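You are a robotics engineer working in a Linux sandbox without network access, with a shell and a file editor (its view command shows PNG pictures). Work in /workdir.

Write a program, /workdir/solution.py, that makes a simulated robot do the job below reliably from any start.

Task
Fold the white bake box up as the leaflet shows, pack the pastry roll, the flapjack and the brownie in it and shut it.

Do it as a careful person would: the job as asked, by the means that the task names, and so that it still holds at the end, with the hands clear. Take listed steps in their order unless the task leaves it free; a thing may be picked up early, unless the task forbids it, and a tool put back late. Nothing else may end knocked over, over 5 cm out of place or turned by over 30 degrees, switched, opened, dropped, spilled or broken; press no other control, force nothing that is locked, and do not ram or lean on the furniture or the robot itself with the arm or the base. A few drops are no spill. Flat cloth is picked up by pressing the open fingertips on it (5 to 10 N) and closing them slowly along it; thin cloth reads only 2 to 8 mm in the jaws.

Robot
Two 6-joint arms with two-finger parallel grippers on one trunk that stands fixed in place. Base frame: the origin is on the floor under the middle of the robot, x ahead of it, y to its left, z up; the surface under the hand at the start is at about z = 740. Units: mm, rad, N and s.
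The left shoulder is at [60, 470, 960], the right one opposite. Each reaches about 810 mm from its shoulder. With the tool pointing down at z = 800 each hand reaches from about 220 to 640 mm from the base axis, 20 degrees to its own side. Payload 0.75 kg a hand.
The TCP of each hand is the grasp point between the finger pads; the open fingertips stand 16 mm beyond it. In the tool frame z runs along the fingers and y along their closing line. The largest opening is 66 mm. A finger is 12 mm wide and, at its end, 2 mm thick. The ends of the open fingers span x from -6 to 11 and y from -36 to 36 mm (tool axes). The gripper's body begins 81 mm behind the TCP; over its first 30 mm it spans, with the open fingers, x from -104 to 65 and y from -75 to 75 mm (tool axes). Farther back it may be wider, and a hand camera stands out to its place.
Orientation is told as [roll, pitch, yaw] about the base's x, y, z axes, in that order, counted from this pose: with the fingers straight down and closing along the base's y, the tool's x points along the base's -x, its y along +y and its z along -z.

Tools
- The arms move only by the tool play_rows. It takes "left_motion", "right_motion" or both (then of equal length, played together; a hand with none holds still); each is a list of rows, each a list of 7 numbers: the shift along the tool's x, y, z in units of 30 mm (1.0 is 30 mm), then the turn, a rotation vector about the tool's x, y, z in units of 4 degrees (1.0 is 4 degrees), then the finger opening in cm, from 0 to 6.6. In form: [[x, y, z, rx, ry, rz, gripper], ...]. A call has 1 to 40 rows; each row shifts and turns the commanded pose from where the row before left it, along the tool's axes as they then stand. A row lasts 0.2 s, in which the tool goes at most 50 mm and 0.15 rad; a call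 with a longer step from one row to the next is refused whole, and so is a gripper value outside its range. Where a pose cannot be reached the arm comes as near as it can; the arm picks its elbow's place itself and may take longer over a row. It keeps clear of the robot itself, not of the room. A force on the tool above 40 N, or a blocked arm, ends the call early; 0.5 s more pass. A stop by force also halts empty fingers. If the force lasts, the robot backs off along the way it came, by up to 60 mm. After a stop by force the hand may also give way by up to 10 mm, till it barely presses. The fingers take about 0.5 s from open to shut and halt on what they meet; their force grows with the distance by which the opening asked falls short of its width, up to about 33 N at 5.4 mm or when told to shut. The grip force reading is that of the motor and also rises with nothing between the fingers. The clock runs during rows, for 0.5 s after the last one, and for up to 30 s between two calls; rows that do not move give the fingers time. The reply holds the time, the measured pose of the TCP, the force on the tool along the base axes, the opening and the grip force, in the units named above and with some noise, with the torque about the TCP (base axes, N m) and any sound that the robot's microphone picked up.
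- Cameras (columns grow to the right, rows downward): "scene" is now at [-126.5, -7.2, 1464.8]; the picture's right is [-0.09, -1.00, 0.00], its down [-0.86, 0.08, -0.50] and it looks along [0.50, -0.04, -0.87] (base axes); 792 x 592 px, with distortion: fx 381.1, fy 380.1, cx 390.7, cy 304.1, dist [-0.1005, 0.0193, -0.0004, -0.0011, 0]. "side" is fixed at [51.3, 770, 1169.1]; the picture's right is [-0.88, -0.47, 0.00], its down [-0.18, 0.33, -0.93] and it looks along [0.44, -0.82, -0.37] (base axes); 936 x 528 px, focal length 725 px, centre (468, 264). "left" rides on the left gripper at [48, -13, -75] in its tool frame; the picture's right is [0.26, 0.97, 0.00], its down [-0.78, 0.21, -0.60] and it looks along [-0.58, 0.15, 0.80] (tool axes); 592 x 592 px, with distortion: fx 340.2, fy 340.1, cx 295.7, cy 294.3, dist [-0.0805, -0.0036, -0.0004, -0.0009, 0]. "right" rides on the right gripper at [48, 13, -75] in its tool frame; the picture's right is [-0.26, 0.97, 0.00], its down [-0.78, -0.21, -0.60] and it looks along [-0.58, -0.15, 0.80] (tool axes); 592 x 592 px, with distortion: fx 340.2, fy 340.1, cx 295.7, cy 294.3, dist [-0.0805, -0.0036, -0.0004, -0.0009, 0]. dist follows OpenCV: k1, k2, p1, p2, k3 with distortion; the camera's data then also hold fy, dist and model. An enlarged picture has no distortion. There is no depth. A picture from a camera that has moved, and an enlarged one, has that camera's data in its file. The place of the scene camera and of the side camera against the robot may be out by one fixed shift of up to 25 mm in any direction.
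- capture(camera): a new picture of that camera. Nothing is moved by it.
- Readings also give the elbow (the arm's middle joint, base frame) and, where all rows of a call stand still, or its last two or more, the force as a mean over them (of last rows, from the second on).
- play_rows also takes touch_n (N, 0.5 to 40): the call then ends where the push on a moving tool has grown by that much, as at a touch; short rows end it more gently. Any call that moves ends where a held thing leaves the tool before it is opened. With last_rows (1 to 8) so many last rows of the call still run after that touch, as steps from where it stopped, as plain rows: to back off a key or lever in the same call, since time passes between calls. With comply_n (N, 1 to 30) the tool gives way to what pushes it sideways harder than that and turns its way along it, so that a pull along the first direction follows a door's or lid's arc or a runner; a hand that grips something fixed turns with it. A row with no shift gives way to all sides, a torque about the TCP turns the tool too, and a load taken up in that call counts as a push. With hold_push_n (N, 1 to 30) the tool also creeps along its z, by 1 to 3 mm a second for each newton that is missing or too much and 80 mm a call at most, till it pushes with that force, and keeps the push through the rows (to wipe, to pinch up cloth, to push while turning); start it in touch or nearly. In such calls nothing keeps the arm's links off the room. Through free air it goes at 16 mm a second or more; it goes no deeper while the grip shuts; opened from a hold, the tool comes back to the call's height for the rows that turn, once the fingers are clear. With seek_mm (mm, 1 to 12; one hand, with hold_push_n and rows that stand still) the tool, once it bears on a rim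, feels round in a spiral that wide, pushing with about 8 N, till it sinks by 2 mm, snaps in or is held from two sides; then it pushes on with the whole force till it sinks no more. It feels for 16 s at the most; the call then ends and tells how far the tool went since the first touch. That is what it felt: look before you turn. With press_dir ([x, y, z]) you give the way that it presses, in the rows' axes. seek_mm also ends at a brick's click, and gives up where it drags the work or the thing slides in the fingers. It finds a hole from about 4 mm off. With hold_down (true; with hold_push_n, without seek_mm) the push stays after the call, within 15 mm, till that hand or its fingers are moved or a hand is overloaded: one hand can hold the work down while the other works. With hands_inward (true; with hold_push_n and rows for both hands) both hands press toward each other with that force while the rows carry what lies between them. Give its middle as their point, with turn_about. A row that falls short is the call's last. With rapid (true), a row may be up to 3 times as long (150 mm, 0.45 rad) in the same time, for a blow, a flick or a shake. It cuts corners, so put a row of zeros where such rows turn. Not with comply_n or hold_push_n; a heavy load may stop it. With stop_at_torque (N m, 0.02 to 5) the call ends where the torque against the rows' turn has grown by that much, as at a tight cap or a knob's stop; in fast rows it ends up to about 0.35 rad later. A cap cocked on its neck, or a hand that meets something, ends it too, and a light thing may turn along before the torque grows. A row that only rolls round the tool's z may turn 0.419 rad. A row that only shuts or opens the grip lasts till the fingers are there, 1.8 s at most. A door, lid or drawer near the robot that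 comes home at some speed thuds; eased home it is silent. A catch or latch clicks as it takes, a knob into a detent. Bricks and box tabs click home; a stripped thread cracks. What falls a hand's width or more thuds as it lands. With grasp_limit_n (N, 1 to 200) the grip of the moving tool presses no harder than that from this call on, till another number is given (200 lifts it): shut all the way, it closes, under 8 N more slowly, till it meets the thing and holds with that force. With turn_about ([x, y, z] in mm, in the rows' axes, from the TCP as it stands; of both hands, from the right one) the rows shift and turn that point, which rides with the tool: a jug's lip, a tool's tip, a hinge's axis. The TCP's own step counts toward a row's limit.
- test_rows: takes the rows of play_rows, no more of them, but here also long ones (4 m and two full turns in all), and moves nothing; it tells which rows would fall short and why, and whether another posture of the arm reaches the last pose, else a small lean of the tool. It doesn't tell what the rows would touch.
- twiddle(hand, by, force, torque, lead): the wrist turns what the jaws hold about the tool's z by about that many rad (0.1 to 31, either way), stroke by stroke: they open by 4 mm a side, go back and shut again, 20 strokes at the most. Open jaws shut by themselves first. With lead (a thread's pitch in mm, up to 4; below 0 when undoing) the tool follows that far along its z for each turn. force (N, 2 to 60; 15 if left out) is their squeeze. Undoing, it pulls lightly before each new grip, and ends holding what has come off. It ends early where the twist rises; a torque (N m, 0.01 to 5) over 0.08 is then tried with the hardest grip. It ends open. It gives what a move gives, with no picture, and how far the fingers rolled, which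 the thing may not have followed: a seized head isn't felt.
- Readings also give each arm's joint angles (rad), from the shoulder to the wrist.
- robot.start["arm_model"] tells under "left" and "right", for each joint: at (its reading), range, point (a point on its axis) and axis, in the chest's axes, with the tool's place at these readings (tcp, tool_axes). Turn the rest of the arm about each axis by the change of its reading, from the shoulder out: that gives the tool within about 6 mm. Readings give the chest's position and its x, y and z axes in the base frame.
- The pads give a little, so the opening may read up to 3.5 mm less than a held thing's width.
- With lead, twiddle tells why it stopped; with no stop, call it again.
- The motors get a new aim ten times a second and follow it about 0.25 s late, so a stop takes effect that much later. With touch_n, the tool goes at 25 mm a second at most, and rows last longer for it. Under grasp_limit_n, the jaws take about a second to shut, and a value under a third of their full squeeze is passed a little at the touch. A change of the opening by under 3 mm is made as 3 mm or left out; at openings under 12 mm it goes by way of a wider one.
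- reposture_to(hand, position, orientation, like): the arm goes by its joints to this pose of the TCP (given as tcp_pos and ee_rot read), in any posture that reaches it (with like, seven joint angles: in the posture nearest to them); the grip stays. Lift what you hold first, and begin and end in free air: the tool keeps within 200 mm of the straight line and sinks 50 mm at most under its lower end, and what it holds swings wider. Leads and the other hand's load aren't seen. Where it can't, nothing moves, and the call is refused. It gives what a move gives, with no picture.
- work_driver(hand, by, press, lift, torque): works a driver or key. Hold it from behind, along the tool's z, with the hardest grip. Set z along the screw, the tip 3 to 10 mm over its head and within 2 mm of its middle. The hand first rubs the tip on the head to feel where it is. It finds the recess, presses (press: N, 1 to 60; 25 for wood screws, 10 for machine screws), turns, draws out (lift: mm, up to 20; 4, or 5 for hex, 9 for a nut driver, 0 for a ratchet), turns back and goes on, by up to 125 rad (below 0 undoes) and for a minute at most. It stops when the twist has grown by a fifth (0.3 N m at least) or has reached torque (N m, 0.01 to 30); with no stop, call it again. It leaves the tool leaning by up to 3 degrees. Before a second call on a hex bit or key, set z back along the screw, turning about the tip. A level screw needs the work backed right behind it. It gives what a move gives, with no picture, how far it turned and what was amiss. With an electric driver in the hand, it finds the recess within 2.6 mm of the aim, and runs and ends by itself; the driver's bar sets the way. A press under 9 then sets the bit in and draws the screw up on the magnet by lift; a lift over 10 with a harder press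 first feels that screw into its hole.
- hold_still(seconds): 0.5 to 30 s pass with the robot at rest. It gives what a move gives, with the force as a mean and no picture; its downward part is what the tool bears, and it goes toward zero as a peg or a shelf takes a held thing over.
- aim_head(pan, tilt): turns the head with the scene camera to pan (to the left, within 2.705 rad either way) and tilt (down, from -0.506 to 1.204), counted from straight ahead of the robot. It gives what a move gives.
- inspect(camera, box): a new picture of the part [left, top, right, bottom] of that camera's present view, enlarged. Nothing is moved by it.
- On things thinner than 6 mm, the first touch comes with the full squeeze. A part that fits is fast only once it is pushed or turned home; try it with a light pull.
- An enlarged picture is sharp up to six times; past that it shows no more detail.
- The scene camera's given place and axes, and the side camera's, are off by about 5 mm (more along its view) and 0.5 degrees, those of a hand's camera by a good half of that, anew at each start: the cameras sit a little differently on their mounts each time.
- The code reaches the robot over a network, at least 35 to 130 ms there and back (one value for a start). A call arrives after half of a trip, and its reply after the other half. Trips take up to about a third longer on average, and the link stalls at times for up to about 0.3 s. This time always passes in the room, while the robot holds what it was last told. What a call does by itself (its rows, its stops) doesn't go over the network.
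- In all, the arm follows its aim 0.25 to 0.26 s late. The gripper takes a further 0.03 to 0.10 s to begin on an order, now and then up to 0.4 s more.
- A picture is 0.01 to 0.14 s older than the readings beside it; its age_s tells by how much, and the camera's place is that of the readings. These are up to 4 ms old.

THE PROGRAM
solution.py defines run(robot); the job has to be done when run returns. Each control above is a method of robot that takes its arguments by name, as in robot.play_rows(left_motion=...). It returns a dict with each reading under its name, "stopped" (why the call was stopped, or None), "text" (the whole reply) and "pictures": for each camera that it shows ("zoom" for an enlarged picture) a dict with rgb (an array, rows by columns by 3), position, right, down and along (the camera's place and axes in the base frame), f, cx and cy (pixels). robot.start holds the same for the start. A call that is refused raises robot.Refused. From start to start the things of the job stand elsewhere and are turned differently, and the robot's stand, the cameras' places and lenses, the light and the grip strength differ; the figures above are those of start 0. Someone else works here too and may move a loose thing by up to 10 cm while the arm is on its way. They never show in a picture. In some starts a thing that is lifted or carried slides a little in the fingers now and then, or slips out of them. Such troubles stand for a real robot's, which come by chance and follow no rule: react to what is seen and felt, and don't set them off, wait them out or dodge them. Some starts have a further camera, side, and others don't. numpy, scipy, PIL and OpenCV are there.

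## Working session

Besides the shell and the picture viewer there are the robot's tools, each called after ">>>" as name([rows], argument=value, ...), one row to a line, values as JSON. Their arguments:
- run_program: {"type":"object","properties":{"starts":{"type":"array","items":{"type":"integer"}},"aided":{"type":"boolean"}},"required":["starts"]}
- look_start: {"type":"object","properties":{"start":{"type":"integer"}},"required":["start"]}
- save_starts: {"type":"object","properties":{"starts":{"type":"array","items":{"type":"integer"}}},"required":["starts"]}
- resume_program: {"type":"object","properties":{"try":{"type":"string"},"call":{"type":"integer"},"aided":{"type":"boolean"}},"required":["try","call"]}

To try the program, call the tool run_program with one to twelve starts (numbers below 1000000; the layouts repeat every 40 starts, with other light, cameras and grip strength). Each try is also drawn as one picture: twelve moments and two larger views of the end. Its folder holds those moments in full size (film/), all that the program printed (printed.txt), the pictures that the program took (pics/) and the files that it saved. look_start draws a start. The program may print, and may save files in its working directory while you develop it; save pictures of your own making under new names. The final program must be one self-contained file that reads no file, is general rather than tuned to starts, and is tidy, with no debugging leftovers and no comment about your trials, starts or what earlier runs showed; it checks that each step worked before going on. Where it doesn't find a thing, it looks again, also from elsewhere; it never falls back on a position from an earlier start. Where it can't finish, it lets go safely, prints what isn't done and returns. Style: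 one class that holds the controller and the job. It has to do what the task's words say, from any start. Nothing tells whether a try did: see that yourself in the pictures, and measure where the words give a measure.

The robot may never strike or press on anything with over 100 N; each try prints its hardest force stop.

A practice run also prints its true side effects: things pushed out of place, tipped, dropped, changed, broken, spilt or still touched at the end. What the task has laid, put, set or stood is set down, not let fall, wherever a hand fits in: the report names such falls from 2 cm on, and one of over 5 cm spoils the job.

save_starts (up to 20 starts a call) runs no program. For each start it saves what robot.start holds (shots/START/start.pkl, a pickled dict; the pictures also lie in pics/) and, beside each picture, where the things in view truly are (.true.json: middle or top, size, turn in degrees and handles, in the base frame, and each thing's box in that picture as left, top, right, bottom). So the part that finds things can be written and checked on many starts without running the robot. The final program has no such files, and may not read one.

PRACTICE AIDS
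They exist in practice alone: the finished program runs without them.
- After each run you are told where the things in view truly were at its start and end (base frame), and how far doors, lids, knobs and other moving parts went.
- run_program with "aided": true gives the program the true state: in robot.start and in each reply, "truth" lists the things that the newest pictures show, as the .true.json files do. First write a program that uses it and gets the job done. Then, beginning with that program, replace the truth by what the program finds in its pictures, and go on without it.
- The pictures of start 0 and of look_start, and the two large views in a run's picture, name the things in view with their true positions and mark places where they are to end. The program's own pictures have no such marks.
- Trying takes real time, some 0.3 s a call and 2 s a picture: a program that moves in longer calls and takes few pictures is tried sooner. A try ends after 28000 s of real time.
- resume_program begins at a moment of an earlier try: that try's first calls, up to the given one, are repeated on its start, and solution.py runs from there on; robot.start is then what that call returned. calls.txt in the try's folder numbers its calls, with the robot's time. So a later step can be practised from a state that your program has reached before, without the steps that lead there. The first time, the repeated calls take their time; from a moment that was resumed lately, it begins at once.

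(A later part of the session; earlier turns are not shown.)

```bash
cd /workdir; cat src/p2.py
```

```text
class BakeBoxJob:
    """The controller of both arms and the job. A step that fails raises RuntimeError."""

    def __init__(self, robot):
        self.robot, self.last = robot, robot.start
        self.troubles = (RuntimeError, robot.Refused)
        self.offset = {h: np.zeros(6) for h in HANDS}
        self.cam_error = {camera: np.zeros(6) for camera in (*HANDS, 'scene')}
        self.tints, self.scene = {}, None
        self.slide = {h: np.zeros(6) for h in HANDS}
        self.bias = {h: np.zeros((2, 6)) for h in HANDS}
        self.load = {h: ZERO for h in HANDS}
        self.grip = {h: 66. for h in HANDS}
        self.sent = {h: self.read_joints(h) for h in HANDS}
        self.goal = dict(self.sent)
        self.box = np.array(FOR_WALLS, float)
        self.angle = dict.fromkeys(HINGES, 0.)
        self.doubt = dict.fromkeys(HINGES, 0.)
        self.bakes = {}
        self.carrying = self.clicked = False

    # ------------------------------------------------------------ arms

    def call(self, name, **args):
        reply = getattr(self.robot, name)(**args)
        self.last = {**self.last, **reply}
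        self.clicked |= bool(re.search('heard.*click', reply.get('text', '')))
        return reply

    def wait(self, seconds):
        self.call('hold_still', seconds=seconds)

    def opening(self, hand):
        return self.last[hand + '_opening']

    def read_joints(self, hand):
        coarse = np.delete(np.array(self.last[hand + '_joint angles'], float), 2)
        tool = Rotation.from_euler('xyz', self.last[hand + '_ee_rot']).as_matrix() @ DOWN
        fine = ik(hand, np.array(self.last[hand + '_tcp_pos'], float), tool, coarse)
        return coarse if fine is None or np.abs(fine - coarse).max() > 0.006 else (fine + coarse) / 2

    def tip_pose(self, hand, q):
        """The true middle of the fingertips and the tool's axes at these joint readings."""
        p, tool = fk(hand, q + self.offset[hand])
        return p + tool @ TIP, tool

    def aim(self, hand):
        return self.tip_pose(hand, self.goal[hand])[0]

    def lag(self, hand):
        """How far the fingertips are from where they should be."""
        return self.tip_pose(hand, self.read_joints(hand))[0] - self.aim(hand)

    def solve(self, hand, tip, tool, near=None):
        """The joint readings for a pose, with the tool leant off the wrist's singular line; None out of reach."""
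        for _ in range(25):
            q = ik(hand, tip - tool @ TIP, tool, None if near is None else near + self.offset[hand])
            if q is None:
                return None
            q = q - self.offset[hand]
            if abs(q[4]) > 0.15:
                break
            tool = rotmat(np.copysign(0.01, q[4]) * chain(hand, q + self.offset[hand])[3][4]) @ tool
        return q if (q > Q_MIN + 0.01).all() and (q < Q_MAX - 0.01).all() else None

    def drive(self, hand, q, load):
        """The joint command under which the soft arm comes to q, against its friction and pushing with the load."""
        g, slide = gravity(hand, q), self.slide[hand]
        sag = np.array([0, 3.0, 4.0, 15, 0, 0]) * g
        friction = np.array([3.5, 17 + 0.7 * abs(g[1]), 10, 3.5, 4.5, 4.5])
        learnt = (self.bias[hand][0] * (1 - slide) + self.bias[hand][1] * (1 + slide)) / 2
        p, tool, points, axes = chain(hand, q)
        push = np.cross(axes, p + tool @ TIP - points) @ load / 1000 / STIFFNESS
        return np.clip(q + (slide * friction - sag) / 1000 + learnt + push, Q_MIN, Q_MAX)

    def rows(self, hand, q, grip, load):
        """The rows that take the commanded pose on to these joint angles, opening and push."""
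        self.slide[hand] = np.clip(self.slide[hand] + (q - self.goal[hand]) / 0.002, -1, 1)
        command = self.drive(hand, q, load)
        (p0, t0), (p1, t1) = fk(hand, self.sent[hand]), fk(hand, command)
        twist = rotvec(t0.T @ t1)
        count = int(max(np.linalg.norm(p1 - p0) / 48, np.linalg.norm(twist) / 0.145)) + 1
        self.goal[hand], self.sent[hand], self.grip[hand], self.load[hand] = q, command, grip, load
        return [[*map(float, (t0 @ rotmat(twist * k / count)).T @ (p1 - p0) / count / 30),
                 *map(float, np.degrees(twist) / count / 4), float(np.clip(grip / 10, 0, 6.6))] for k in range(count)]

    def play(self, hand, steps, **options):
        """Plays steps (joint angles, opening, push), going on where a call ends early for a harmless reason."""
        shortfalls = 0
        while steps:
            rows, owners = [], []
            for index, step in enumerate(steps):
                rows += self.rows(hand, *step)
                owners += [index] * (len(rows) - len(owners))
                if len(rows) > 34:
                    break
            reply, done = self.call('play_rows', **{hand + '_motion': rows}, **options), owners[-1] + 1
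            stopped, short = reply['stopped'], re.search(r'out of reach.*?row (\d+)', reply['text'])
            if stopped or short:
                self.resync(hand)
            if short:
                done, shortfalls = owners[min(int(short.group(1)), len(owners)) - 1] + 1, shortfalls + 1
                if shortfalls > 5:
                    raise RuntimeError(f'the {hand} arm cannot follow')
            if stopped:
                other = HANDS[hand == LEFT]
                kept = self.goal[other], self.grip[other], self.load[other]
                self.resync(other)
                if self.carrying or 'left the tool' not in stopped:
                    raise RuntimeError(stopped)
                self.call('play_rows', **{other + '_motion': self.rows(other, *kept)})
                row = re.search(r'row (\d+)', stopped)
                done = owners[min(int(row.group(1)), len(owners)) - 1] + 1 if row else done
                self.call('play_rows', **{hand + '_motion': self.rows(hand, *steps[done - 1])})
            steps = steps[done:]

    def resync(self, hand):
        """Makes the commanded pose the measured one, so that it is known again."""
        q = self.read_joints(hand)
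        p, tool = fk(hand, q)
        try:
            self.call('reposture_to', hand=hand, position=p.tolist(),
                      orientation=Rotation.from_matrix(tool @ DOWN).as_euler('xyz').tolist())
        except self.robot.Refused:
            pass
        self.sent[hand], self.goal[hand] = q, np.clip(self.read_joints(hand), Q_MIN + 0.02, Q_MAX - 0.02)
        self.slide[hand], self.load[hand] = np.zeros(6), ZERO

    def move(self, hand, *points, speed=100, spin=0.45, **options):
        """Goes straight through points (tip, tool, opening, push); what is None or left out stays as it is."""
        q, steps = self.goal[hand], []
        old = (*self.tip_pose(hand, q), self.grip[hand], self.load[hand])
        for point in points:
            new = [last if x is None else x for x, last in zip((*point, None, None, None, None), old)]
            twist = rotvec(new[1] @ old[1].T)
            count = int(np.ceil(max(np.linalg.norm(new[0] - old[0]) / speed, np.linalg.norm(twist) / spin,
                                    np.linalg.norm(new[3] - old[3]) / 15, 0.1) / 0.2))
            for u in np.arange(1, count + 1) / count:
                tip, _, grip, load = (a + u * (b - a) for a, b in zip(old, new))
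                q = self.solve(hand, tip, rotmat(u * twist) @ old[1], q)
                if q is None:
                    raise RuntimeError(f'the {hand} hand cannot reach {np.round(new[0])}')
                steps.append((q, grip, load))
            old = new
        self.play(hand, steps, **options)

    def swing(self, hand, tip, tool, grip=None):
        """Goes by the joints through free air, with no part of the hand sinking under the lower end of the way."""
        start, end = self.goal[hand], self.solve(hand, tip, tool)
        if end is None:
            raise RuntimeError(f'the {hand} hand cannot reach {np.round(tip)}')

        def lowest(q):
            p, axes = self.tip_pose(hand, q)
            return p[2] + (HAND_CORNERS @ axes[2]).min()

        change, floor, steps = np.abs(end - start), min(lowest(start), lowest(end)), []
        count = int(max(change @ [700, 650, 500, 200, 220, 0] / 26, change.sum() / 0.1, 1)) + 1
        for q in np.linspace(start, end, count + 1)[1:]:
            q = q - EY[[0, 1, 0, 0, 0, 0]] * max(floor - lowest(q), 0) / 400
            steps.append((q, self.grip[hand] if grip is None else grip, ZERO))
        self.play(hand, steps)

    def settle(self, hand):
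        """In free air: takes out what friction and sag have left between the aim and the readings."""
        for _ in range(3):
            error, slide = self.goal[hand] - self.read_joints(hand), self.slide[hand]
            wrong = np.flatnonzero(np.abs(error) * [550, 500, 350, 200, 220, 60] > 1.2)
            if not len(wrong):
                return
            for j in wrong:
                if abs(slide[j]) > 0.9:
                    way = int(slide[j] > 0)
                    self.bias[hand][way, j] = np.clip(self.bias[hand][way, j] + 0.5 * error[j], -0.012, 0.012)
                slide[j] = np.sign(error[j])
            self.move(hand, (), ())

    def push(self, hand, force):
        self.move(hand, (None, None, None, -force * EZ))

    def squeeze(self, hand, opening, force=200):
        self.move(hand, (None, None, opening), (), grasp_limit_n=force)

    def rise(self, hand, height):
        """Stops pushing and takes the fingertips up to this height over the table, drawing in where it must."""
        tip, tool = self.tip_pose(hand, self.goal[hand])
        if tip[2] < TABLE + height - 1 or self.load[hand].any():
            tip[2] = max(tip[2], TABLE + height)
            while np.linalg.norm(tip - 216 * tool[:, 2] - SHOULDER[hand]) > 602:
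                tip = tip + 3 * unit(SHOULDER[hand] - tip)
            self.move(hand, (None, None, None, ZERO), (tip,), speed=120)

    def travel(self, hand, pose, height):
        """Goes, no lower than this height, to stand over a pose (tip, tool, opening)."""
        self.rise(hand, height)
        self.swing(hand, np.r_[pose[0][:2], max(TABLE + height, pose[0][2] + 15)], *pose[1:3])

    def descend(self, hand, pose):
        """Goes level to stand over a pose, then straight down to it."""
        self.move(hand, (np.r_[pose[0][:2], self.aim(hand)[2]], *pose[1:]), pose, speed=70)

    def land(self, hand, pose, force, **options):
        """Comes down on a surface from above and presses on it."""
        tip, tool, grip = pose
        self.descend(hand, (tip + 8 * EZ, tool, grip))
        self.settle(hand)
        self.move(hand, (tip,), (None, None, None, -force * EZ), speed=20, **options)

    def park(self, hand):
        if np.linalg.norm(self.aim(hand) - REST[hand]) > 40:
            self.rise(hand, min(self.box_height() + 25, 230 if hand == RIGHT else 110))
            self.swing(hand, REST[hand], DOWN, 66)
            self.resync(hand)

    def withdraw(self):
        """Lets go of whatever is held, a bake only once it is low, and takes both hands out of the way."""
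        carrying, self.carrying = self.carrying, False
        for hand in HANDS:
            self.resync(hand)
            if hand == LEFT and carrying and self.opening(hand) > 15:
                low = np.r_[self.aim(hand)[:2], min(self.aim(hand)[2], TABLE + 14)]
                try:
                    self.move(hand, (low,), speed=25, touch_n=8)
                except self.troubles:
                    pass
            self.squeeze(hand, min(66, self.opening(hand) + (10 if hand == LEFT else 28)))
            self.park(hand)

    def best_flip(self, poses):
        """Which way round (0 or 180) the right hand goes through poses(flip) with the least roll of its wrist."""
        def roll(flip):
            q, most = None, 0
            for tip, tool, *_ in poses(flip):
                q = self.solve(RIGHT, tip, tool, q)
                if q is None:
                    break
                most = max(most, abs(q[5]))
            return most + 10 * (q is None)
        return min((0, 180), key=roll)

    def reach(self, pose, rolls):
        """The last of these rolls up to which the right hand follows pose(roll) smoothly."""
        q, best = self.goal[RIGHT], rolls[0]
        for roll in rolls:
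            new = self.solve(RIGHT, *pose(roll)[:2], q)
            if new is None or new[1] > 1.05 or (roll > rolls[0] and np.abs(new - q).max() > 0.25):
                break
            best, q = roll, new
        return best

    # ------------------------------------------------------------ the box's frame

    def state(self, angles=()):
        return np.r_[self.box, list({**self.angle, **dict(angles)}.values())]

    def world(self, point):
        return placed(point, self.box)

    def local(self, point):
        return (point - self.world(ZERO)) @ rz(self.box[2])

    def spot(self, panel, point, angles=()):
        """Where a point of the flat blank (z from the card's middle, inward) lies in the box's frame."""
        spins, shifts = frames(self.state(angles))
        return self.local(spins[INDEX[panel]] @ point + shifts[INDEX[panel]])

    def box_height(self):
        return np.vstack(panel_corners(self.state()))[:, 2].max() - TABLE

    def pose(self, point, spin, lean=0, way=0, opening=None):
        return self.world(point), rz(self.box[2]) @ tilted(spin, lean, way), opening

    def leaning(self, hand, point, lean, opening=0):
        """A pose at a point of the box with the wrist leant towards the shoulder, for reach."""
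        tip = self.world(point)
        way = bearing(SHOULDER[hand] - tip)
        return tip, tilted(way + 180, lean, way), opening

    def stand(self, foot, way, roll, width, flip, opening=None):
        """A pose with one fingertip at the foot and the other that far off towards 'way', raised by the roll."""
        across = rz(way) @ [cos(roll), 0, sin(roll)]
        return self.pose(foot + across * width / 2, way - 90 + flip, roll, way + 180,
                         width if opening is None else opening)

    def expect(self, name, angle, doubt):
        self.angle[name], self.doubt[name] = angle, doubt

    # ------------------------------------------------------------ seeing

    def view(self, camera, around=None, size=None):
        """A picture and its camera's true pose; of the scene camera also enlarged, around a point."""
        if around is None:
            pic = dict(self.call('capture', camera=camera)['pictures'][camera])
            self.scene = pic if camera == 'scene' else self.scene
        else:
            eye, axes = self.cam_pose(self.scene)
            middle, shape = project(self.scene, around, eye, axes), np.array(self.scene['rgb'].shape[1::-1])
            half = size * self.scene['f'] / np.linalg.norm(around - eye) * shape / shape[0]
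            corner = np.clip(middle - half, 0, shape - 2 * half)
            box = np.r_[corner, corner + 2 * half].astype(int).tolist()
            pic = dict(self.call('inspect', camera=camera, box=box)['pictures']['zoom'])
        pic['camera'] = camera
        if camera in HANDS:
            (eye, axes), (at, turned) = told_pose(pic), mount(camera)
            tool, read = rotmat(rotvec(axes @ turned.T)), self.read_joints(camera)
            q = ik(camera, eye - tool @ at, tool, read)
            pic['q'] = q if q is not None and np.abs(q - read).max() < 0.02 else read
            pic['opening'] = self.opening(camera)
        return prepare(pic), self.cam_pose(pic)

    def cam_pose(self, pic):
        camera = pic['camera']
        error = self.cam_error[camera]
        if camera == 'scene':
            eye, axes = told_pose(pic)
            return eye + error[:3], rotmat(error[3:]) @ axes
        (p, tool), (at, turned) = fk(camera, pic['q'] + self.offset[camera]), mount(camera, error)
        return p + tool @ at, tool @ turned

    def box_view(self):
        corners = np.vstack(panel_corners(self.state()))
        middle = (corners.min(0) + corners.max(0)) / 2
        return self.view('scene', middle, np.linalg.norm(corners - middle, axis=1).max() + 35)

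    def fit(self, views, state, slack):
        """The state that suits the views, the views with their cameras eased to it, and the share of edges seen."""
        state, views = fit_box(views, state, np.r_[slack, slack, slack / 2.3, list(self.doubt.values())])
        marks = edge_marks(views[0], state)
        return state, views, (marks > 0.5).sum() / max(len(marks), 70)

    def locate(self, view, yaws):
        """Searches the whole table for the box."""
        fits = [self.fit([view], np.r_[place, self.state()[3:]], 8)
                for place in search_box(view, self.state(), yaws)[:3]]
        return max(fits, key=lambda fit: fit[2], default=(self.state(), [view], 0))

    def look(self, *hinges, hand=None):
        """Measures the box, searching widely for the angles of these hinges. False if it isn't made out."""
        views = [self.box_view()]
        state, _, share = self.fit(views, self.state(), 10)
        if share < 0.7:
            other, _, other_share = self.locate(views[0], self.box[2] + np.arange(-40, 41, 4))
            state, share = (other, other_share) if other_share > share else (state, share)
        if share < 0.5:
            return False
        if hand:
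            views.append(self.view(hand))
        state, views, _ = self.fit(views, state, 3)
        for name in hinges:
            k, group = 2 + INDEX[name], {name}
            for other in HINGES:
                group |= {other} if PANELS[other][0] in group else set()

            def merit(angle):
                tried = np.r_[state[:k], angle, state[k + 1:]]
                seen = sum((edge_marks(view, tried, group) - 0.4).sum() for view in views)
                return seen - 0.5 * ((angle - self.angle[name]) / max(self.doubt[name], 8)) ** 2

            state[k] = max(np.arange(0, 111, 2.), key=merit)
        self.doubt.update(dict.fromkeys(hinges, 3.))
        state = self.fit(views, state, 2)[0] if hinges else state
        self.box, self.angle = np.r_[state[:2], wrap(state[2])], dict(zip(HINGES, state[3:]))
        return True

    def survey(self, *hinges):
        """Measures the box with both hands out of the way, searching the whole scene if need be."""
        for hand in HANDS:
            self.park(hand)
        for _ in range(3):
            if self.look(*hinges):
                return
            self.box = self.locate(self.view('scene'), np.arange(0, 360, 5))[0][:3]
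        raise RuntimeError('the box is not to be made out')

    def choose(self, guesses):
        """Takes on the guess at some hinges' angles that best suits a picture of the box."""
        for hand in HANDS:
            self.park(hand)
        view = self.box_view()
        self.doubt.update(dict.fromkeys(guesses[0], 3.))
        fits = [self.fit([view], self.state(guess), 8) for guess in guesses]
        state = max(fits, key=lambda fit: (edge_marks(fit[1][0], fit[0]) - 0.5).sum())[0]
        self.angle.update({name: state[2 + INDEX[name]] for name in guesses[0]})

    def hover(self, pose, *hinges, height=80):
        """Brings the right hand over pose() and measures the box from there."""
        for _ in range(3):
            before = pose()[0]
            self.travel(RIGHT, pose(), height)
            if not self.look(*hinges, hand=RIGHT):
                self.park(RIGHT)
                if not self.look(*hinges):
                    raise RuntimeError('the box is not to be made out')
            if np.linalg.norm(pose()[0] - before) < 30:
                return
        raise RuntimeError('the box keeps moving')

    def colour_view(self, camera, *zoom):
        """A view with each pixel's tint against the card's, and with where no black arm or finger hides it."""
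        pic, cam = self.view(camera, *zoom)
        card, wood = self.tints[camera]
        rgb = cv2.GaussianBlur(pic['smooth'], (0, 0), 1)
        pic['tints'] = ((tints(rgb) - card) * WOOD.sum() / (wood - card).sum()).astype(np.float32)
        black = (rgb[..., 0] < 0.28 * np.percentile(rgb[..., 0], 95)) & (pic['tints'][..., 0] < 0.2)
        pic['unhidden'] = 1 - (black & (pic['clear'] < 0.5)).astype(np.float32)
        return pic, cam

    def find_bakes(self, wanted):
        self.park(LEFT)
        for zoom in ((np.array([450, 90, TABLE]), 400), (np.array([430, -100, TABLE]), 450), ()):
            self.bakes = search_bakes(self.colour_view('scene', *zoom))
            if wanted in self.bakes:
                return
        raise RuntimeError(f'the {wanted} is not to be seen')

    def find_blank(self):
        for hand in HANDS:
            self.resync(hand)
            self.park(hand)
        for pan, tilt in ((-0.1, 0.9), (-0.4, 0.9), (0.25, 0.9), (-0.1, 0.7)):
            self.call('aim_head', pan=pan, tilt=tilt)
            self.box = self.locate(self.view('scene'), np.arange(0, 360, 5))[0][:3]
            view = self.box_view()
            self.box = self.fit([view], self.state(), 8)[0][:3]
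            match = match_outline(*view, self.state())
            if match:
                self.box[2] = wrap(self.box[2])
                return self.adjust([match], {})
        raise RuntimeError('the flat box is not to be seen')

    def calibrate(self, *hands):
        """Finds the arms' joint offsets and the cameras' true mounts from views of the flat blank."""
        for _ in range(3):
            start, matches, fingers = self.box.copy(), [match_outline(*self.box_view(), self.state())], {}
            for hand in hands:
                middle, pics = self.world((0, -60, 0)), []
                for x, y, z, *turn in VIEWS[hand]:
                    tip, tool = middle + (x, y, z), tilted(*turn)
                    if self.solve(hand, tip, tool) is not None:
                        self.swing(hand, tip, tool, 66)
                        self.settle(hand)
                        view = self.view(hand)
                        pics.append(view[0])
                        matches.append(match_outline(*view, self.state()))
                fingers[hand] = match_fingers(hand, pics) if pics else None
                self.park(hand)
            self.survey()
            matches = [m for m in matches if m]
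            cameras = [m['pic']['camera'] for m in matches]
            unmoved = self.misplaced(start) < 6
            if unmoved and 'scene' in cameras and all(cameras.count(hand) >= 3 for hand in hands):
                self.adjust(matches, fingers)
                for camera in set(cameras):
                    self.tints[camera] = np.median([m['tints'] for m in matches if m['pic']['camera'] == camera], 0)
                return
        raise RuntimeError('the cameras do not make out the flat box')

    def adjust(self, matches, fingers):
        """Takes on the joint offsets, camera mounts and place of the blank that explain all matches together."""
        spread = np.r_[[0.015, 0.015, 0.015, 0.05, 0.03, 0.05] * 2, ([3.] * 3 + [0.004] * 3) * 2,
                       [15.] * 3, [0.01] * 3, 100, 100, 60]
        prior = np.r_[np.zeros(30), self.box]
        start = np.concatenate([*self.offset.values(), *self.cam_error.values(), self.box])

        def misfit(match, places, cam):
            return ((project(match['pic'], places, *cam) - match['found']) * match['normal']).sum(1)

        def residuals(y):
            *parts, self.box = np.split(y * spread + prior, range(6, 31, 6))
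            self.offset, self.cam_error = dict(zip(HANDS, parts)), dict(zip(self.cam_error, parts[2:]))
            return np.concatenate([misfit(m, self.world(m['points']), self.cam_pose(m['pic'])) / 2 for m in matches]
                                  + [misfit(m, m['points'], mount(hand, self.cam_error[hand]))
                                     for hand, m in fingers.items()] + [y])

        residuals(least_squares(residuals, (start - prior) / spread, loss='soft_l1', f_scale=1.5, max_nfev=30).x)
```

```bash
cd /workdir; cat src/p3.py | head -c 29000
```

```text
    # ------------------------------------------------------------ moving the box

    def insist(self, done, act, tries=4):
        """Acts until done() holds; after a try that went wrong the hands draw back and the box is looked at anew."""
        for _ in range(tries):
            if done():
                return
            try:
                act()
            except self.troubles as trouble:
                print(f'trying again, as {trouble}')
                self.withdraw()
                self.survey(*[name for name in HINGES if self.doubt[name] > 5])
        if not done():
            raise RuntimeError(f'{tries} tries did not do it')

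    def misplaced(self, target):
        return np.hypot(*(self.box - target)[:2]) + 2.5 * abs(wrap(self.box[2] - target[2]))

    def draw_near(self):
        """Presses the fingertips on the flat blank and draws it, without turning it, to where it is easy to reach."""
        def target():
            return np.array([408 + max(0, -0.8 * wrap(self.box[2], 180)), FOR_WALLS[1], self.box[2]])

        def act():
            flip = self.best_flip(lambda f: [self.pose((0, -30, CARD), 90 + f)])
            self.hover(lambda: self.pose((0, -30, CARD), 90 + flip, opening=66), height=60)
            self.land(RIGHT, self.pose((0, -30, CARD), 90 + flip, opening=66), 5)
            self.box = target()
            self.move(RIGHT, self.pose((0, -30, CARD), 90 + flip), speed=60)
            self.survey()

        self.insist(lambda: self.misplaced(target()) < 30, act)

    def place(self, target, tolerance=12):
        self.insist(lambda: self.misplaced(target) < tolerance, lambda: self.carry_box(target), 7)

    def carry_box(self, target):
        """Pinches a side wall that stands, the nearer if both do, and slides the box by it towards the target."""
        wall, sx = ('right side', -1) if self.angle['right side'] > 60 else ('left side', 1)
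        turn = wrap(target[2] - self.box[2])
        end = np.array([*(target[:2] if abs(turn) < 80 else self.box[:2]), self.box[2] + np.clip(turn, -80, 80)])

        def pose(flip, box=None):
            box = self.box if box is None else box
            return placed(self.spot(wall, (sx * 121, 0, 0)), box), rz(box[2]) @ tilted(90 + flip), 22

        flip = self.best_flip(lambda f: [pose(f, box) for box in np.linspace(self.box, end, 4)])
        self.hover(lambda: pose(flip), height=max(85, self.box_height() + 25))
        self.descend(RIGHT, pose(flip))
        self.squeeze(RIGHT, 0, 15)
        if self.opening(RIGHT) < 0.9 or self.lag(RIGHT)[2] > 8:
            raise RuntimeError('the wall is not between the fingers')
        self.move(RIGHT, *[pose(flip, box)[:2] for box in np.linspace(self.box, end, 4)[1:]], speed=80, spin=0.3)
        self.box = end
        self.squeeze(RIGHT, 22)
        self.survey()

    # ------------------------------------------------------------ creasing

    def hinge(self, name):
        """A point of a hinge that lies flat, the way to its panel's free edge, and the distance to that edge."""
        _, at, way, shape = PANELS[name]
        length = 54.8 if name == 'top' else max((np.array(shape) - at) @ way)
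        return np.array([*at, CARD]), np.array([*way, 0.]), length

    def crease(self, name, least, rest, station=None):
        """Folds a panel up, with the box at a station, till it stays at no less than the least angle."""
        def over(flip):
            at, way, length = self.hinge(name)
            return self.stand(at - way * 8, bearing(way), 0, 66, flip)

        def act():
            if station is None:
                self.draw_near()
            else:
                self.place(station, 32 if rounds else 12)
            rounds.append(name)
            at, way, _ = self.hinge(name)
            flip = self.best_flip(lambda f: [self.stand(at - way * 15, bearing(way), roll, 50, f)
                                             for roll in (0, 20, 40)])
            if np.linalg.norm(self.aim(RIGHT) - over(flip)[0]) > 120:
                self.hover(lambda: over(flip), name, height=max(80, self.box_height() + 25))
            if self.angle[name] < (29 if len(rounds) < 5 else 22):
                self.pry(name, flip, len(misses))
            elif self.angle[name] < 66:
                self.bend(name, flip, rest / KEPT_SHARE)
            else:
                self.stroke(name, flip, rest / KEPT_SHARE)
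            self.hover(lambda: over(flip), name)
            if self.angle[name] < 6:
                misses.append(name)

        rounds, misses = [], []
        self.insist(lambda: self.angle[name] >= least, act, 12)

    def pry(self, name, flip, misses):
        """One fingertip stands on the card by the hinge; the other pinches the free edge and rolls it up."""
        at, way, length = self.hinge(name)
        angle = self.angle[name]
        width = min(66, length * cos(angle) + 19)
        gap = min(7.5, (width - length * cos(angle)) / 2)
        foot, inward = at + way * (length * cos(angle) + gap - width), -rz(self.box[2]) @ way
        level = (0.7, 1.5, -0.1, 2.3, -0.9)[misses % 5] - np.degrees(CARD / width)

        def pose(roll, width, opening=None):
            return self.stand(foot, bearing(way), roll, width, flip, opening)

        def load(roll):
            return 3 * inward - (10.5 + 2 * sin(roll)) * EZ

        def holds():
            return self.last['right_finger_force'] > 2

        self.land(RIGHT, pose(level, width), 8)
        limit = min(self.reach(lambda r: pose(r, 40), range(0, 54, 2)) - 2, 40 if name == 'top' else 20 + 6 * angle)
        self.move(RIGHT, pose(level, width - gap, width - gap - 7), (), (None, None, None, 3 * inward - 9 * EZ),
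                  grasp_limit_n=8)
        if holds():
            now, roll = self.opening(RIGHT), 7
            self.expect(name, angle + 8, 15)
            self.move(RIGHT, (*pose(3, now, now - 7), load(0)), pose(roll, now, now - 7),
                      spin=0.1 if angle < 6 else 0.2)
            while holds() and roll < limit:
                now, roll = self.opening(RIGHT), min(roll + 15, limit)
                self.move(RIGHT, (*pose(roll, now - 2, now - 9), load(roll)), spin=0.22)
            if holds():
                self.wait(4)
            now = self.opening(RIGHT)
            self.expect(name, max(angle, 0.55 * (angle + 1.2 * roll) - 2), 12)
            self.move(RIGHT, (*pose(roll / 2, now, now - 4), -7 * EZ))
            self.move(RIGHT, (*pose(roll / 2, width), -2 * EZ), speed=15)
        self.squeeze(RIGHT, width)
        self.move(RIGHT, (*pose(0, width), ZERO))

    def bend(self, name, flip, peak):
        """Grips a raised panel by its faces, close to the hinge, and bends it on."""
        at, way, length = self.hinge(name)

        def pose(roll, opening=None):
            return self.stand(at + 13 * (cos(roll) * EZ - sin(roll) * way), bearing(way), roll, 0, flip, opening)

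        roll, width = np.clip(self.angle[name] - 60, -17, 0), min(60, length * cos(self.angle[name]) + 16)
        outer = at + way * (length * cos(self.angle[name]) + 9) + 2 * EZ
        self.descend(RIGHT, self.stand(outer - (way * cos(roll) + EZ * sin(roll)) * width, bearing(way), roll, width,
                                       flip))
        self.doubt[name] = 30
        self.move(RIGHT, pose(roll, 0), (), (), speed=25, grasp_limit_n=24)
        self.wait(1)
        self.move(RIGHT, pose(0))
        if not 0.9 < self.opening(RIGHT) < 18:
            raise RuntimeError('the panel is not between the fingers')
        most = self.reach(pose, range(0, int(min(peak - 89, 55)), 2))
        self.move(RIGHT, *[pose(roll) for roll in np.linspace(0, most, 5)[1:]], spin=0.35)
        self.wait(8)
        self.expect(name, KEPT_SHARE * (90 + most), 10)
        self.move(RIGHT, pose(most / 2), pose(0))
        self.squeeze(RIGHT, 20 + length * cos(self.angle[name]))

    def stroke(self, name, flip, peak):
        """One fingertip stands on the card inside the hinge; the other sweeps the raised panel over towards it."""
        at, way, length = self.hinge(name)

        def edge(angle):
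            return -length * cos(angle) - 1.5 * sin(angle), length * sin(angle) - 1.5 * cos(angle) - 1.5

        def touching(angle, most):
            """Roll and opening at which the moving finger holds the panel at this angle."""
            x, z = edge(angle)
            far, slope = np.hypot(inside - x, z), bearing((inside - x, z))
            roll = most if angle > 120 else min(most, slope - np.degrees(np.arcsin(min(14 / far, 1))))
            if angle < roll + 85:
                return roll, far * (cos(slope - roll) - 0.095 * sin(slope - roll))
            return roll, (inside * sin(angle) + 1.5 + 1.5 * cos(angle)) / sin(angle - roll)

        def pose(roll, width, opening=None):
            return self.stand(at - way * inside, bearing(way), roll, min(width, 66), flip, opening)

        start = self.angle[name]
        x, z = edge(start)
        inside = min(length - 4, np.sqrt(63.5 ** 2 - z * z) + x)
        roll, width = touching(start, min(38, start - 52))
        self.land(RIGHT, pose(roll, width + 6), 8)
        most, inward = self.reach(lambda r: pose(r, 25), range(int(roll), 40, 2)) - 1, -rz(self.box[2]) @ way
        slant = np.tan(np.radians(most + 5))
        peak = min(peak, max(a for a in range(90, 170) if edge(a)[0] < inside + edge(a)[1] * slant))
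        self.expect(name, KEPT_SHARE * peak, 15)
        for angle in (*np.arange(start + 12, peak - 8, 20), peak):
            roll, width = touching(angle, min(most, angle - 52))
            self.move(RIGHT, (*pose(roll, width, width - 1), 2 * inward - 9 * EZ), spin=0.25, speed=20,
                      grasp_limit_n=200)
            if self.lag(RIGHT)[2] > 9:
                raise RuntimeError('the finger is caught on the edge')
        self.wait(8)
        roll, width = touching(max(start, KEPT_SHARE * peak), most)
        tip, tool, grip = pose(roll, width + 7)
        self.move(RIGHT, (None, None, None, ZERO), (tip + 5 * EZ, tool, grip), speed=25)

    # ------------------------------------------------------------ the walls

    def fold_other_side(self):
        name = min(SIDES, key=self.angle.get)
        self.crease(name, 77, 88, FOR_WALLS + (25 * EX if name == 'right side' else ZERO))

    def pin(self, point, lean=33):
        """The left hand holds the card down with its shut fingertips."""
        pose = self.leaning(LEFT, point, lean)
        self.travel(LEFT, pose, 78)
        self.land(LEFT, pose, 9, grasp_limit_n=10)

    def fold_ear(self, name, sx, sy):
        """Grips an ear from above and swings it far in, while the left hand holds the blank."""
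        wall = PANELS[name][0]

        def pose(angle, flip, upright=None, opening=None):
            point = self.spot(name, (sx * 125.5, sy * 106.7, 0), {name: angle, wall: upright or self.angle[wall]})
            return self.pose(point, sy * (sx * angle - 90) + flip, opening=opening)

        if not self.load[LEFT].any():
            self.place(FOR_WALLS)
            self.pin((-sx * 64, 158, CARD))
        start, peak = self.angle[name], 148 - 5 * sy
        flip = self.best_flip(lambda f: [pose(a, f) for a in np.linspace(start, peak, 6)])
        self.hover(lambda: pose(start, flip, opening=24))
        self.descend(RIGHT, pose(start, flip))
        self.doubt[name] = 40
        self.squeeze(RIGHT, 0, 5)
        if self.opening(RIGHT) < 0.9 or self.lag(RIGHT)[2] > 8:
            raise RuntimeError('the ear is not between the fingers')
        self.move(RIGHT, *[pose(a, flip, 92) for a in np.linspace(start, peak, 11)[1:]])
        self.wait(8)
        self.move(RIGHT, *[pose(a, flip, 90) for a in np.linspace(peak, 0.6 * peak, 5)[1:]])
        self.squeeze(RIGHT, 16)
        self.expect(name, KEPT_SHARE * peak, 8)
        self.rise(RIGHT, 80)
        self.look(name, hand=RIGHT)

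    def fold_ears(self, side, sx):
        for name, sy in ((f'{side} front ear', 1), (f'{side} back ear', -1)):
            self.insist(lambda: self.angle[name] > 60, lambda: self.fold_ear(name, sx, sy))
        self.park(LEFT)

    def raise_front(self):
        """The right hand holds the base while the left slides a finger under the inner wall and lifts the front."""
        def anchor(flip):
            return self.stand((0, -15, CARD), 90, 30, 0, flip)

        def pose(y, z, width=46):
            tool = rz(self.box[2]) @ ry(-10) @ rx(-38) @ DOWN
            return self.world((-15, y, z)) - tool[:, 1] * width / 2, tool, width

        if self.angle['front'] < 10:
            self.crease('top', 12, 20, FOR_WALLS)
        self.place(FOR_WALLS, 20)
        flip = self.best_flip(lambda f: [anchor(f)])
        self.hover(lambda: anchor(flip), height=max(80, self.box_height() + 20))
        self.land(RIGHT, anchor(flip), 11)
        _, y, z = self.spot('inner', (0, 180, -1.5))
        low = max(3.5, z - 24)
        under = y - 0.78 * (z - low)
        reach, turn = np.hypot(under - 74, low), bearing((under - 74, low))
        path = [(74 + min(r, reach) * cos(a), min(r, reach) * sin(a))
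                for r, a in ((95, 11), (87, 23), (77, 42), (73, 60), (72, 78), (72, 96)) if a > turn + 4]
        self.travel(LEFT, pose(y + 9, low, 60), 90)
        self.move(LEFT, pose(y + 9, low + 8, 60), grasp_limit_n=200)
        self.settle(LEFT)
        self.expect('front', 52, 15)
        self.expect('top', self.angle['top'] + 8, 8)
        self.move(LEFT, pose(y + 7, low, 60), pose(under, low, 60), *[pose(*point) for point in path], speed=35)
        self.wait(8)
        self.move(LEFT, pose(95, 68), pose(118, 52), pose(149, 92), speed=60)
        self.rise(LEFT, 140)
        self.survey('front')

    def fold_over(self):
        """The right hand holds the back down while the left folds the inner wall over the ears, into the box.

        One fingertip keeps the front wall upright from outside while the other does the folding; that one sets the
        upper crease first, by pressing close to it. Then both squeeze the wall, so that its tabs come over their
        slots, and slide down it under a light grip, which draws the tabs in.
        """
        def anchor(flip):
            return self.pose((0, -100, CARD), 90 + flip, 25, -90, 56)

        def pose(inside, roll, width):
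            tool = rz(self.box[2]) @ ry(min(0.5 * roll, roll) - 25) @ rx(-roll) @ DOWN
            return self.world(inside) + tool[:, 1] * width / 2, tool, width

        def folding(force, top, inner, along, roll):
            inside = self.spot('inner', (-25, 131.9 + along, -2.7), {'front': 90, 'top': top, 'inner': inner})
            return (*pose(inside, roll, (75.5 - inside[1]) / cos(roll)), -force * EZ)

        self.place(FOR_LOCKING, 10)
        flip = self.best_flip(lambda f: [anchor(f)])
        self.hover(lambda: anchor(flip), height=125)
        self.land(RIGHT, anchor(flip), 10)
        self.look()
        first = pose((-25, self.spot('inner', (0, 165, 0))[1] + 16, 74), 42, 56)
        self.travel(LEFT, first, 115)
        self.move(LEFT, first, grasp_limit_n=200)
        self.settle(LEFT)
        self.doubt.update(dict.fromkeys(('front', 'top', 'inner'), 25))
        self.move(LEFT, pose((-25, 75, 78), 42, 56), folding(0, 62, 0, 37, 42), speed=40)
        self.move(LEFT, folding(5, 82, 0, 25, 30), speed=40)
        self.move(LEFT, folding(10, 104, 0, 16, 22), speed=30)
        self.wait(8)
        for step in ((9, 100, 12, 25, 12), (6, 98, 35, 33, 0), (3, 97, 55, 38, 0)):
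            self.move(LEFT, folding(*step), speed=40)
        tip, tool, _ = pose((-25, 65.5, 22), 0, 10)
        self.move(LEFT, (tip, tool, 0, -1 * EZ), (), (), speed=30)
        self.squeeze(LEFT, 0, 8)
        for force in (12, 17, 22):
            if not self.clicked:
                self.push(LEFT, force)
        self.move(LEFT, (None, None, None, -3 * EZ), (None, None, 14), (None, None, 45, ZERO), ())
        self.rise(LEFT, 120)
        self.doubt.update(dict.fromkeys(SIDES, 4))
        self.measure_front()

    def measure_front(self):
        self.choose([dict(front=90, top=82, inner=98)] + [
            dict(front=front, top=top, inner=inner) for front in (50, 58, 66, 74)
            for top, inner in ((25, 0), (40, 5), (55, 10), (60, 25), (60, 45), (60, 65))])
        self.survey()

    def seat_front(self):
        """Presses on the wall's top, so that the tabs click into their slots."""
        flip = self.best_flip(lambda f: [self.pose((0, 69, 55), 90 + f)])
        self.hover(lambda: self.pose((0, 69, 55), 90 + flip, opening=0), height=100)
        self.land(RIGHT, self.pose((0, 69, 55), 90 + flip, opening=0), 4)
        for force in (8, 13, 16):
            self.push(RIGHT, force)
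        if self.clicked:
            for name in HINGES:
                if self.angle[name] > 50:
                    self.expect(name, 90, 1.5)
        self.survey()

    def lock_front(self):
        if self.doubt['inner'] > 5:
            self.measure_front()
        if self.angle['front'] < 80:
            self.fold_over()
        if self.angle['front'] > 80:
            self.seat_front()

    def raise_back(self):
        """The left hand holds the base while the right takes the far wing and swings back wall and lid up."""
        def pose(back, flip, opening=None):
            point = self.spot('left wing', (108.8, -195, 0), {'back': back})
            return self.pose(point, 90 + flip, back - 40, 90, opening)

        self.place(FOR_PACKING)
        start = self.angle['back']
        flip = self.best_flip(lambda f: [pose(back, f) for back in (start, 40, 74)])
        self.pin((-30, 5, CARD), 32)
        self.look()
        tip, tool, _ = pose(start, flip)
        self.travel(RIGHT, (tip - 80 * tool[:, 2], tool, 30), 90)
        self.move(RIGHT, (tip - 60 * tool[:, 2],), (tip,), speed=70)
        self.squeeze(RIGHT, 0, 10)
        if self.opening(RIGHT) < 0.9:
            raise RuntimeError('the wing is not between the fingers')
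        self.expect('back', 34, 15)
        self.move(RIGHT, *[pose(back, flip) for back in np.linspace(start, 74, 11)], speed=60)
        self.wait(8)
        self.move(RIGHT, *[pose(back, flip) for back in np.linspace(74, 38, 5)], speed=60)
        self.squeeze(RIGHT, 26)
        tip, tool, _ = pose(38, flip)
        self.move(RIGHT, (tip - 90 * tool[:, 2],))
        self.survey('back')

    # ------------------------------------------------------------ packing

    def grasp(self, name):
        """The best pose for the left hand at a bake, and its lean: along the bake, askew only for reach."""
        x, y, yaw = self.bakes[name]
        options = []
        for turn, lean, tilt, skew in itertools.product(range(0, 360, 90 if name == 'brownie' else 180), (30, 38, 45),
                                                        (0, -6, 6, -12, 12), (0, -10, 10, -20, 20)):
            tool = rz(yaw + turn + skew) @ rx(tilt) @ ry(-lean) @ DOWN
            centre = np.array([x, y, TABLE + 4 + BAKES[name][2] / 2])
            tip = centre + tool[:, 2] * (BAKES[name][2] / 2 - 9 - abs(tilt) / 5) / cos(lean)
            body, q = tip + HAND_CORNERS @ tool.T, self.solve(LEFT, tip, tool)
            if q is not None and np.linalg.norm(body[-1] - SHOULDER[LEFT]) < 594:
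                over_deck = (body[:, 0] < 210) & (body[:, 2] < 875)
                cost = lean / 4 + abs(tilt) + 1.5 * abs(skew) + 100 * over_deck.any() + 20 * (abs(q[5]) > 2.6)
                cost += 6 * unit(tool[:2, 2]) @ unit((SHOULDER[LEFT] - tip)[:2]) + 15 * (body[:4, 1].min() < 0)
                options.append((cost, turn, lean, tilt, skew))
        if not options:
            raise RuntimeError(f'the {name} is out of reach')
        _, turn, lean, tilt, skew = min(options)

        def pose(place, tilt=0, lean=lean):
            tool = rz(place[2]) @ rx(tilt) @ ry(-lean) @ DOWN
            centre = np.array([*place[:2], TABLE + 4 + BAKES[name][2] / 2])
            return centre + tool[:, 2] * (BAKES[name][2] / 2 - 9 - abs(tilt) / 5) / cos(lean), tool

        return pose, turn + skew, tilt

    def put(self, name):
        """Takes a bake, with a soft grip, and sets it down in its lane of the box."""
        self.park(RIGHT)
        pose, turn, tilt = self.grasp(name)
        in_box = np.abs(self.local(placed(ZERO, self.bakes[name]))[:2]).max() < 85
        tip, tool = pose(self.bakes[name] + (0, 0, turn), tilt)
        back = -unit(tool[:, 2] * (1, 1, 0))
        self.travel(LEFT, (tip + 25 * back, tool, min(66, BAKES[name][1] + (12 if in_box else 22))), 85)
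        self.move(LEFT, (tip + 25 * back + (60 if in_box else 42) * EZ,))
        self.settle(LEFT)
        place, mark, _ = fit_bake(self.colour_view(LEFT), name, self.bakes[name], 3)
        if mark < 1.3 and not in_box:
            known = self.bakes[name]
            self.find_bakes(name)
            if np.abs(self.bakes[name] - known)[:2].max() > 5:
                return
            self.travel(LEFT, (tip, tool, min(66, BAKES[name][1] + 22)), 85)
        elif not in_box:
            tip, tool = pose((place + self.bakes[name]) / 2 + (0, 0, turn), tilt)
        self.move(LEFT, (tip + 30 * EZ, tool), (tip,), speed=40)
        self.squeeze(LEFT, 0, 5)
        width = self.opening(LEFT)
        if width < 15:
            self.squeeze(LEFT, 60)
            return self.find_bakes(name)
        self.carrying = True
        self.move(LEFT, (tip + 40 * EZ,), speed=50)
        tip, tool = pose((*self.world((BAKES[name][5], -6, 0))[:2], self.box[2] - 90))
        self.rise(LEFT, 82)
        self.swing(LEFT, tip + 70 * EZ, tool)
        self.move(LEFT, (tip + 32 * EZ,), speed=50)
        self.settle(LEFT)
        if self.opening(LEFT) < 15:
            raise RuntimeError('it has slipped out of the fingers')
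        self.move(LEFT, (tip,), speed=25)
        self.carrying = False
        self.squeeze(LEFT, self.opening(LEFT) + 9)
        self.move(LEFT, (tip + 75 * EZ,), speed=50)

    def spread(self):
        """Opens the fingers between the two long bakes, to make room for the brownie."""
        tip, tool, _ = self.pose((0, -10, 12), -90, 30, 90)
        self.travel(LEFT, (tip, tool, 0), 82)
        self.move(LEFT, (tip + 25 * EZ,), speed=60)
        self.settle(LEFT)
        self.move(LEFT, (tip,), speed=30)
        self.move(LEFT, *[(None, None, opening) for opening in range(4, 57, 4)], grasp_limit_n=6)
        self.move(LEFT, (None, None, 44), (tip + 70 * EZ,), speed=60)

    def packed(self, name, neatly=True):
        """Whether a bake is seen to lie in the box, clear of the lid's wings and flap, and neatly in its lane."""
        self.find_bakes(name)
        x, y, _ = self.local(placed(ZERO, self.bakes[name]))
        lane, askew = BAKES[name][5], abs(wrap(self.bakes[name][2] - self.box[2] - 90, 180))
        inside = abs(x) < 72 and -36 < y < 24
        if not neatly or name == 'brownie':
            return inside and (not neatly or abs(x) < 20)
        return inside and x * np.sign(lane) > 30 and (askew < 10 or abs(x) > 48)

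    def pack(self, name):
        def act():
            self.place(FOR_PACKING, 25)
            if name == 'brownie' and not self.packed(name, False):
                self.spread()
            self.put(name)
            self.survey()

        self.insist(lambda: self.packed(name), act, 6)

    # ------------------------------------------------------------ shutting

    def shut_lid(self):
        """The right hand sweeps the lid over and backs the rear wall while the left steers the flap in."""
        def sweep(back, lid, along, lean, width=0, off=2.5):
            finger = self.spot('lid', (0, -125 - along, -off), {'back': back, 'lid': max(lid, start['lid'])})
            return self.stand(finger - width * np.array([0, cos(lean), sin(lean)]), 90, lean, width, flip)

        def backing(lid):
            roll = 90 - lid + np.degrees(np.arcsin((1.5 - 1.5 * cos(lid) + 14.5 * sin(lid)) / 62))
            return self.stand((0, -75.5, 38), 90, roll, 62, flip)

        def on_flap(lid, flap, off=4.5):
            along = min(29, (52.5 + 138.2 * cos(lid) - 63) / sin(lid + flap - 90))
            point = self.spot('flap', (0, -263.2 - along, -off), {'back': 90, 'lid': lid, 'flap': flap})
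            return (self.world(point),)

        start, flip, ahead = dict(self.angle), 0, rz(self.box[2]) @ EY
        flip = self.best_flip(lambda f: [self.stand((0, y, z), 90, lean, 0, f)
                                         for y, z, lean in ((-220, 90, 68), (-78, 162, 58), (-50, 50, 15))])
        stop, tool, _ = self.pose((0, 77, 40), -90, 48, 90)
        self.travel(LEFT, (stop + 25 * ahead, tool, 40), 90)
        self.move(LEFT, (stop + 12 * ahead,), (stop,), speed=50, grasp_limit_n=200)
        self.settle(LEFT)
        lean = min(70, 150 - start['back'] - start['lid'])
        tip, tool, _ = sweep(start['back'], 0, 122, lean, 0, 22)
        self.swing(RIGHT, tip - 60 * ahead + 40 * EZ, tool, 0)
        self.move(RIGHT, (tip,), grasp_limit_n=200)
        self.settle(RIGHT)
        for name in ('back', 'lid', 'flap'):
            self.doubt[name] = 25
        self.move(RIGHT, *[sweep(*step) for step in (
            (start['back'], 0, 122, lean), (70, 0, 114, min(lean, 62)), (90, 0, 110, min(lean, 58)),
            (90, 12, 106, 56), (90, 25, 102, 54))], speed=50)
        for step in ((90, 36, 96, 50), (90, 48, 90, 45), (90, 48, 50, 36), (90, 48, 50, 36, 62)):
            self.move(RIGHT, sweep(*step), speed=40)
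            if self.lag(RIGHT)[2] > 9:
                raise RuntimeError('a wing is caught on the wall')
        for lid in (max(50, start['lid']), 58):
            self.move(RIGHT, backing(lid), speed=30)
            self.settle(RIGHT)
        flap = start['flap']
        self.move(LEFT, (stop + 25 * ahead,), (on_flap(58, flap, 18)[0] + 15 * ahead,), on_flap(58, flap, 12))
        self.settle(LEFT)
        self.move(LEFT, *[on_flap(58, angle) for angle in np.linspace(flap, 110, 4)], speed=30)
        for lid, flap, pressed in ((63, 110, 64), (68, 110, 70), (72, 110, 76), (76, 110, 81), (80, 100, 86)):
            self.move(LEFT, on_flap(lid, flap), speed=30)
            self.move(RIGHT, backing(pressed), speed=30)
        tip = self.aim(LEFT)
        self.move(LEFT, (tip + 25 * ahead + 10 * EZ,), (tip + 60 * ahead + 50 * EZ,), speed=50)
        self.move(RIGHT, (self.aim(RIGHT) - 6 * ahead + 10 * EZ,), speed=20)
        self.move(RIGHT, (self.aim(RIGHT) - 60 * ahead + 60 * EZ,), speed=50)
        self.choose([dict(back=88, lid=lid, flap=88) for lid in (86, 80, 74)]
                    + [dict(back=back, lid=lid, flap=62) for back in range(40, 81, 8) for lid in range(20, 71, 8)])
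        self.survey('lid')

    def press_lid(self):
        """Presses the tucked lid down level with the rim."""
        flip = self.best_flip(lambda f: [self.pose((0, 50, 54), 90 + f)])
        self.hover(lambda: self.pose((0, 50, 54), 90 + flip, opening=50), height=self.box_height() + 40)
        tip, tool, grip = self.pose((0, 50, 54), 90 + flip, opening=50)
        self.descend(RIGHT, (tip + 25 * EZ, tool, grip))
        self.settle(RIGHT)
        self.move(RIGHT, (tip, None, None, -1 * EZ), speed=20)
        self.wait(10)
        self.expect('lid', 92, 8)
        self.survey('lid')

    def shut(self):
        def raised():
            return 180 - self.angle['back'] - self.angle['lid']

        def act():
            if raised() > 17:
                self.place(FOR_PACKING, 25)
                self.shut_lid()
            else:
                self.press_lid()

        self.insist(lambda: raised() < 2.5, act, 6)

    # ------------------------------------------------------------ the job

    def steps(self):
        return [
            ('find the flat box', self.find_blank),
            ('measure the right arm', lambda: self.calibrate(RIGHT)),
            ('draw the box near', self.draw_near),
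            ('fold up the nearer side', lambda: self.crease(SIDES[int(cos(self.box[2]) < 0)], 77, 88)),
            ('turn the box square', lambda: self.place(FOR_WALLS)),
            ('measure both arms', lambda: self.calibrate(RIGHT, LEFT)),
            ('fold up the other side', self.fold_other_side),
            ('fold in the right ears', lambda: self.fold_ears('right', -1)),
            ('fold in the left ears', lambda: self.fold_ears('left', 1)),
            ('raise the front wall', lambda: self.insist(lambda: self.angle['front'] > 38, self.raise_front)),
            ('lock the front wall', lambda: self.insist(lambda: self.clicked, self.lock_front)),
            ('fold the right wing', lambda: self.crease('right wing', 88, 94, FOR_NEAR_WING)),
            ('fold the left wing', lambda: self.crease('left wing', 88, 94, FOR_FAR_WING)),
            ('fold the flap', lambda: self.crease('flap', 50, 58, FOR_FLAP)),
            ('raise the back wall', lambda: self.insist(lambda: self.angle['back'] > 24, self.raise_back)),
            *[(f'pack the {name}', lambda name=name: self.pack(n
```

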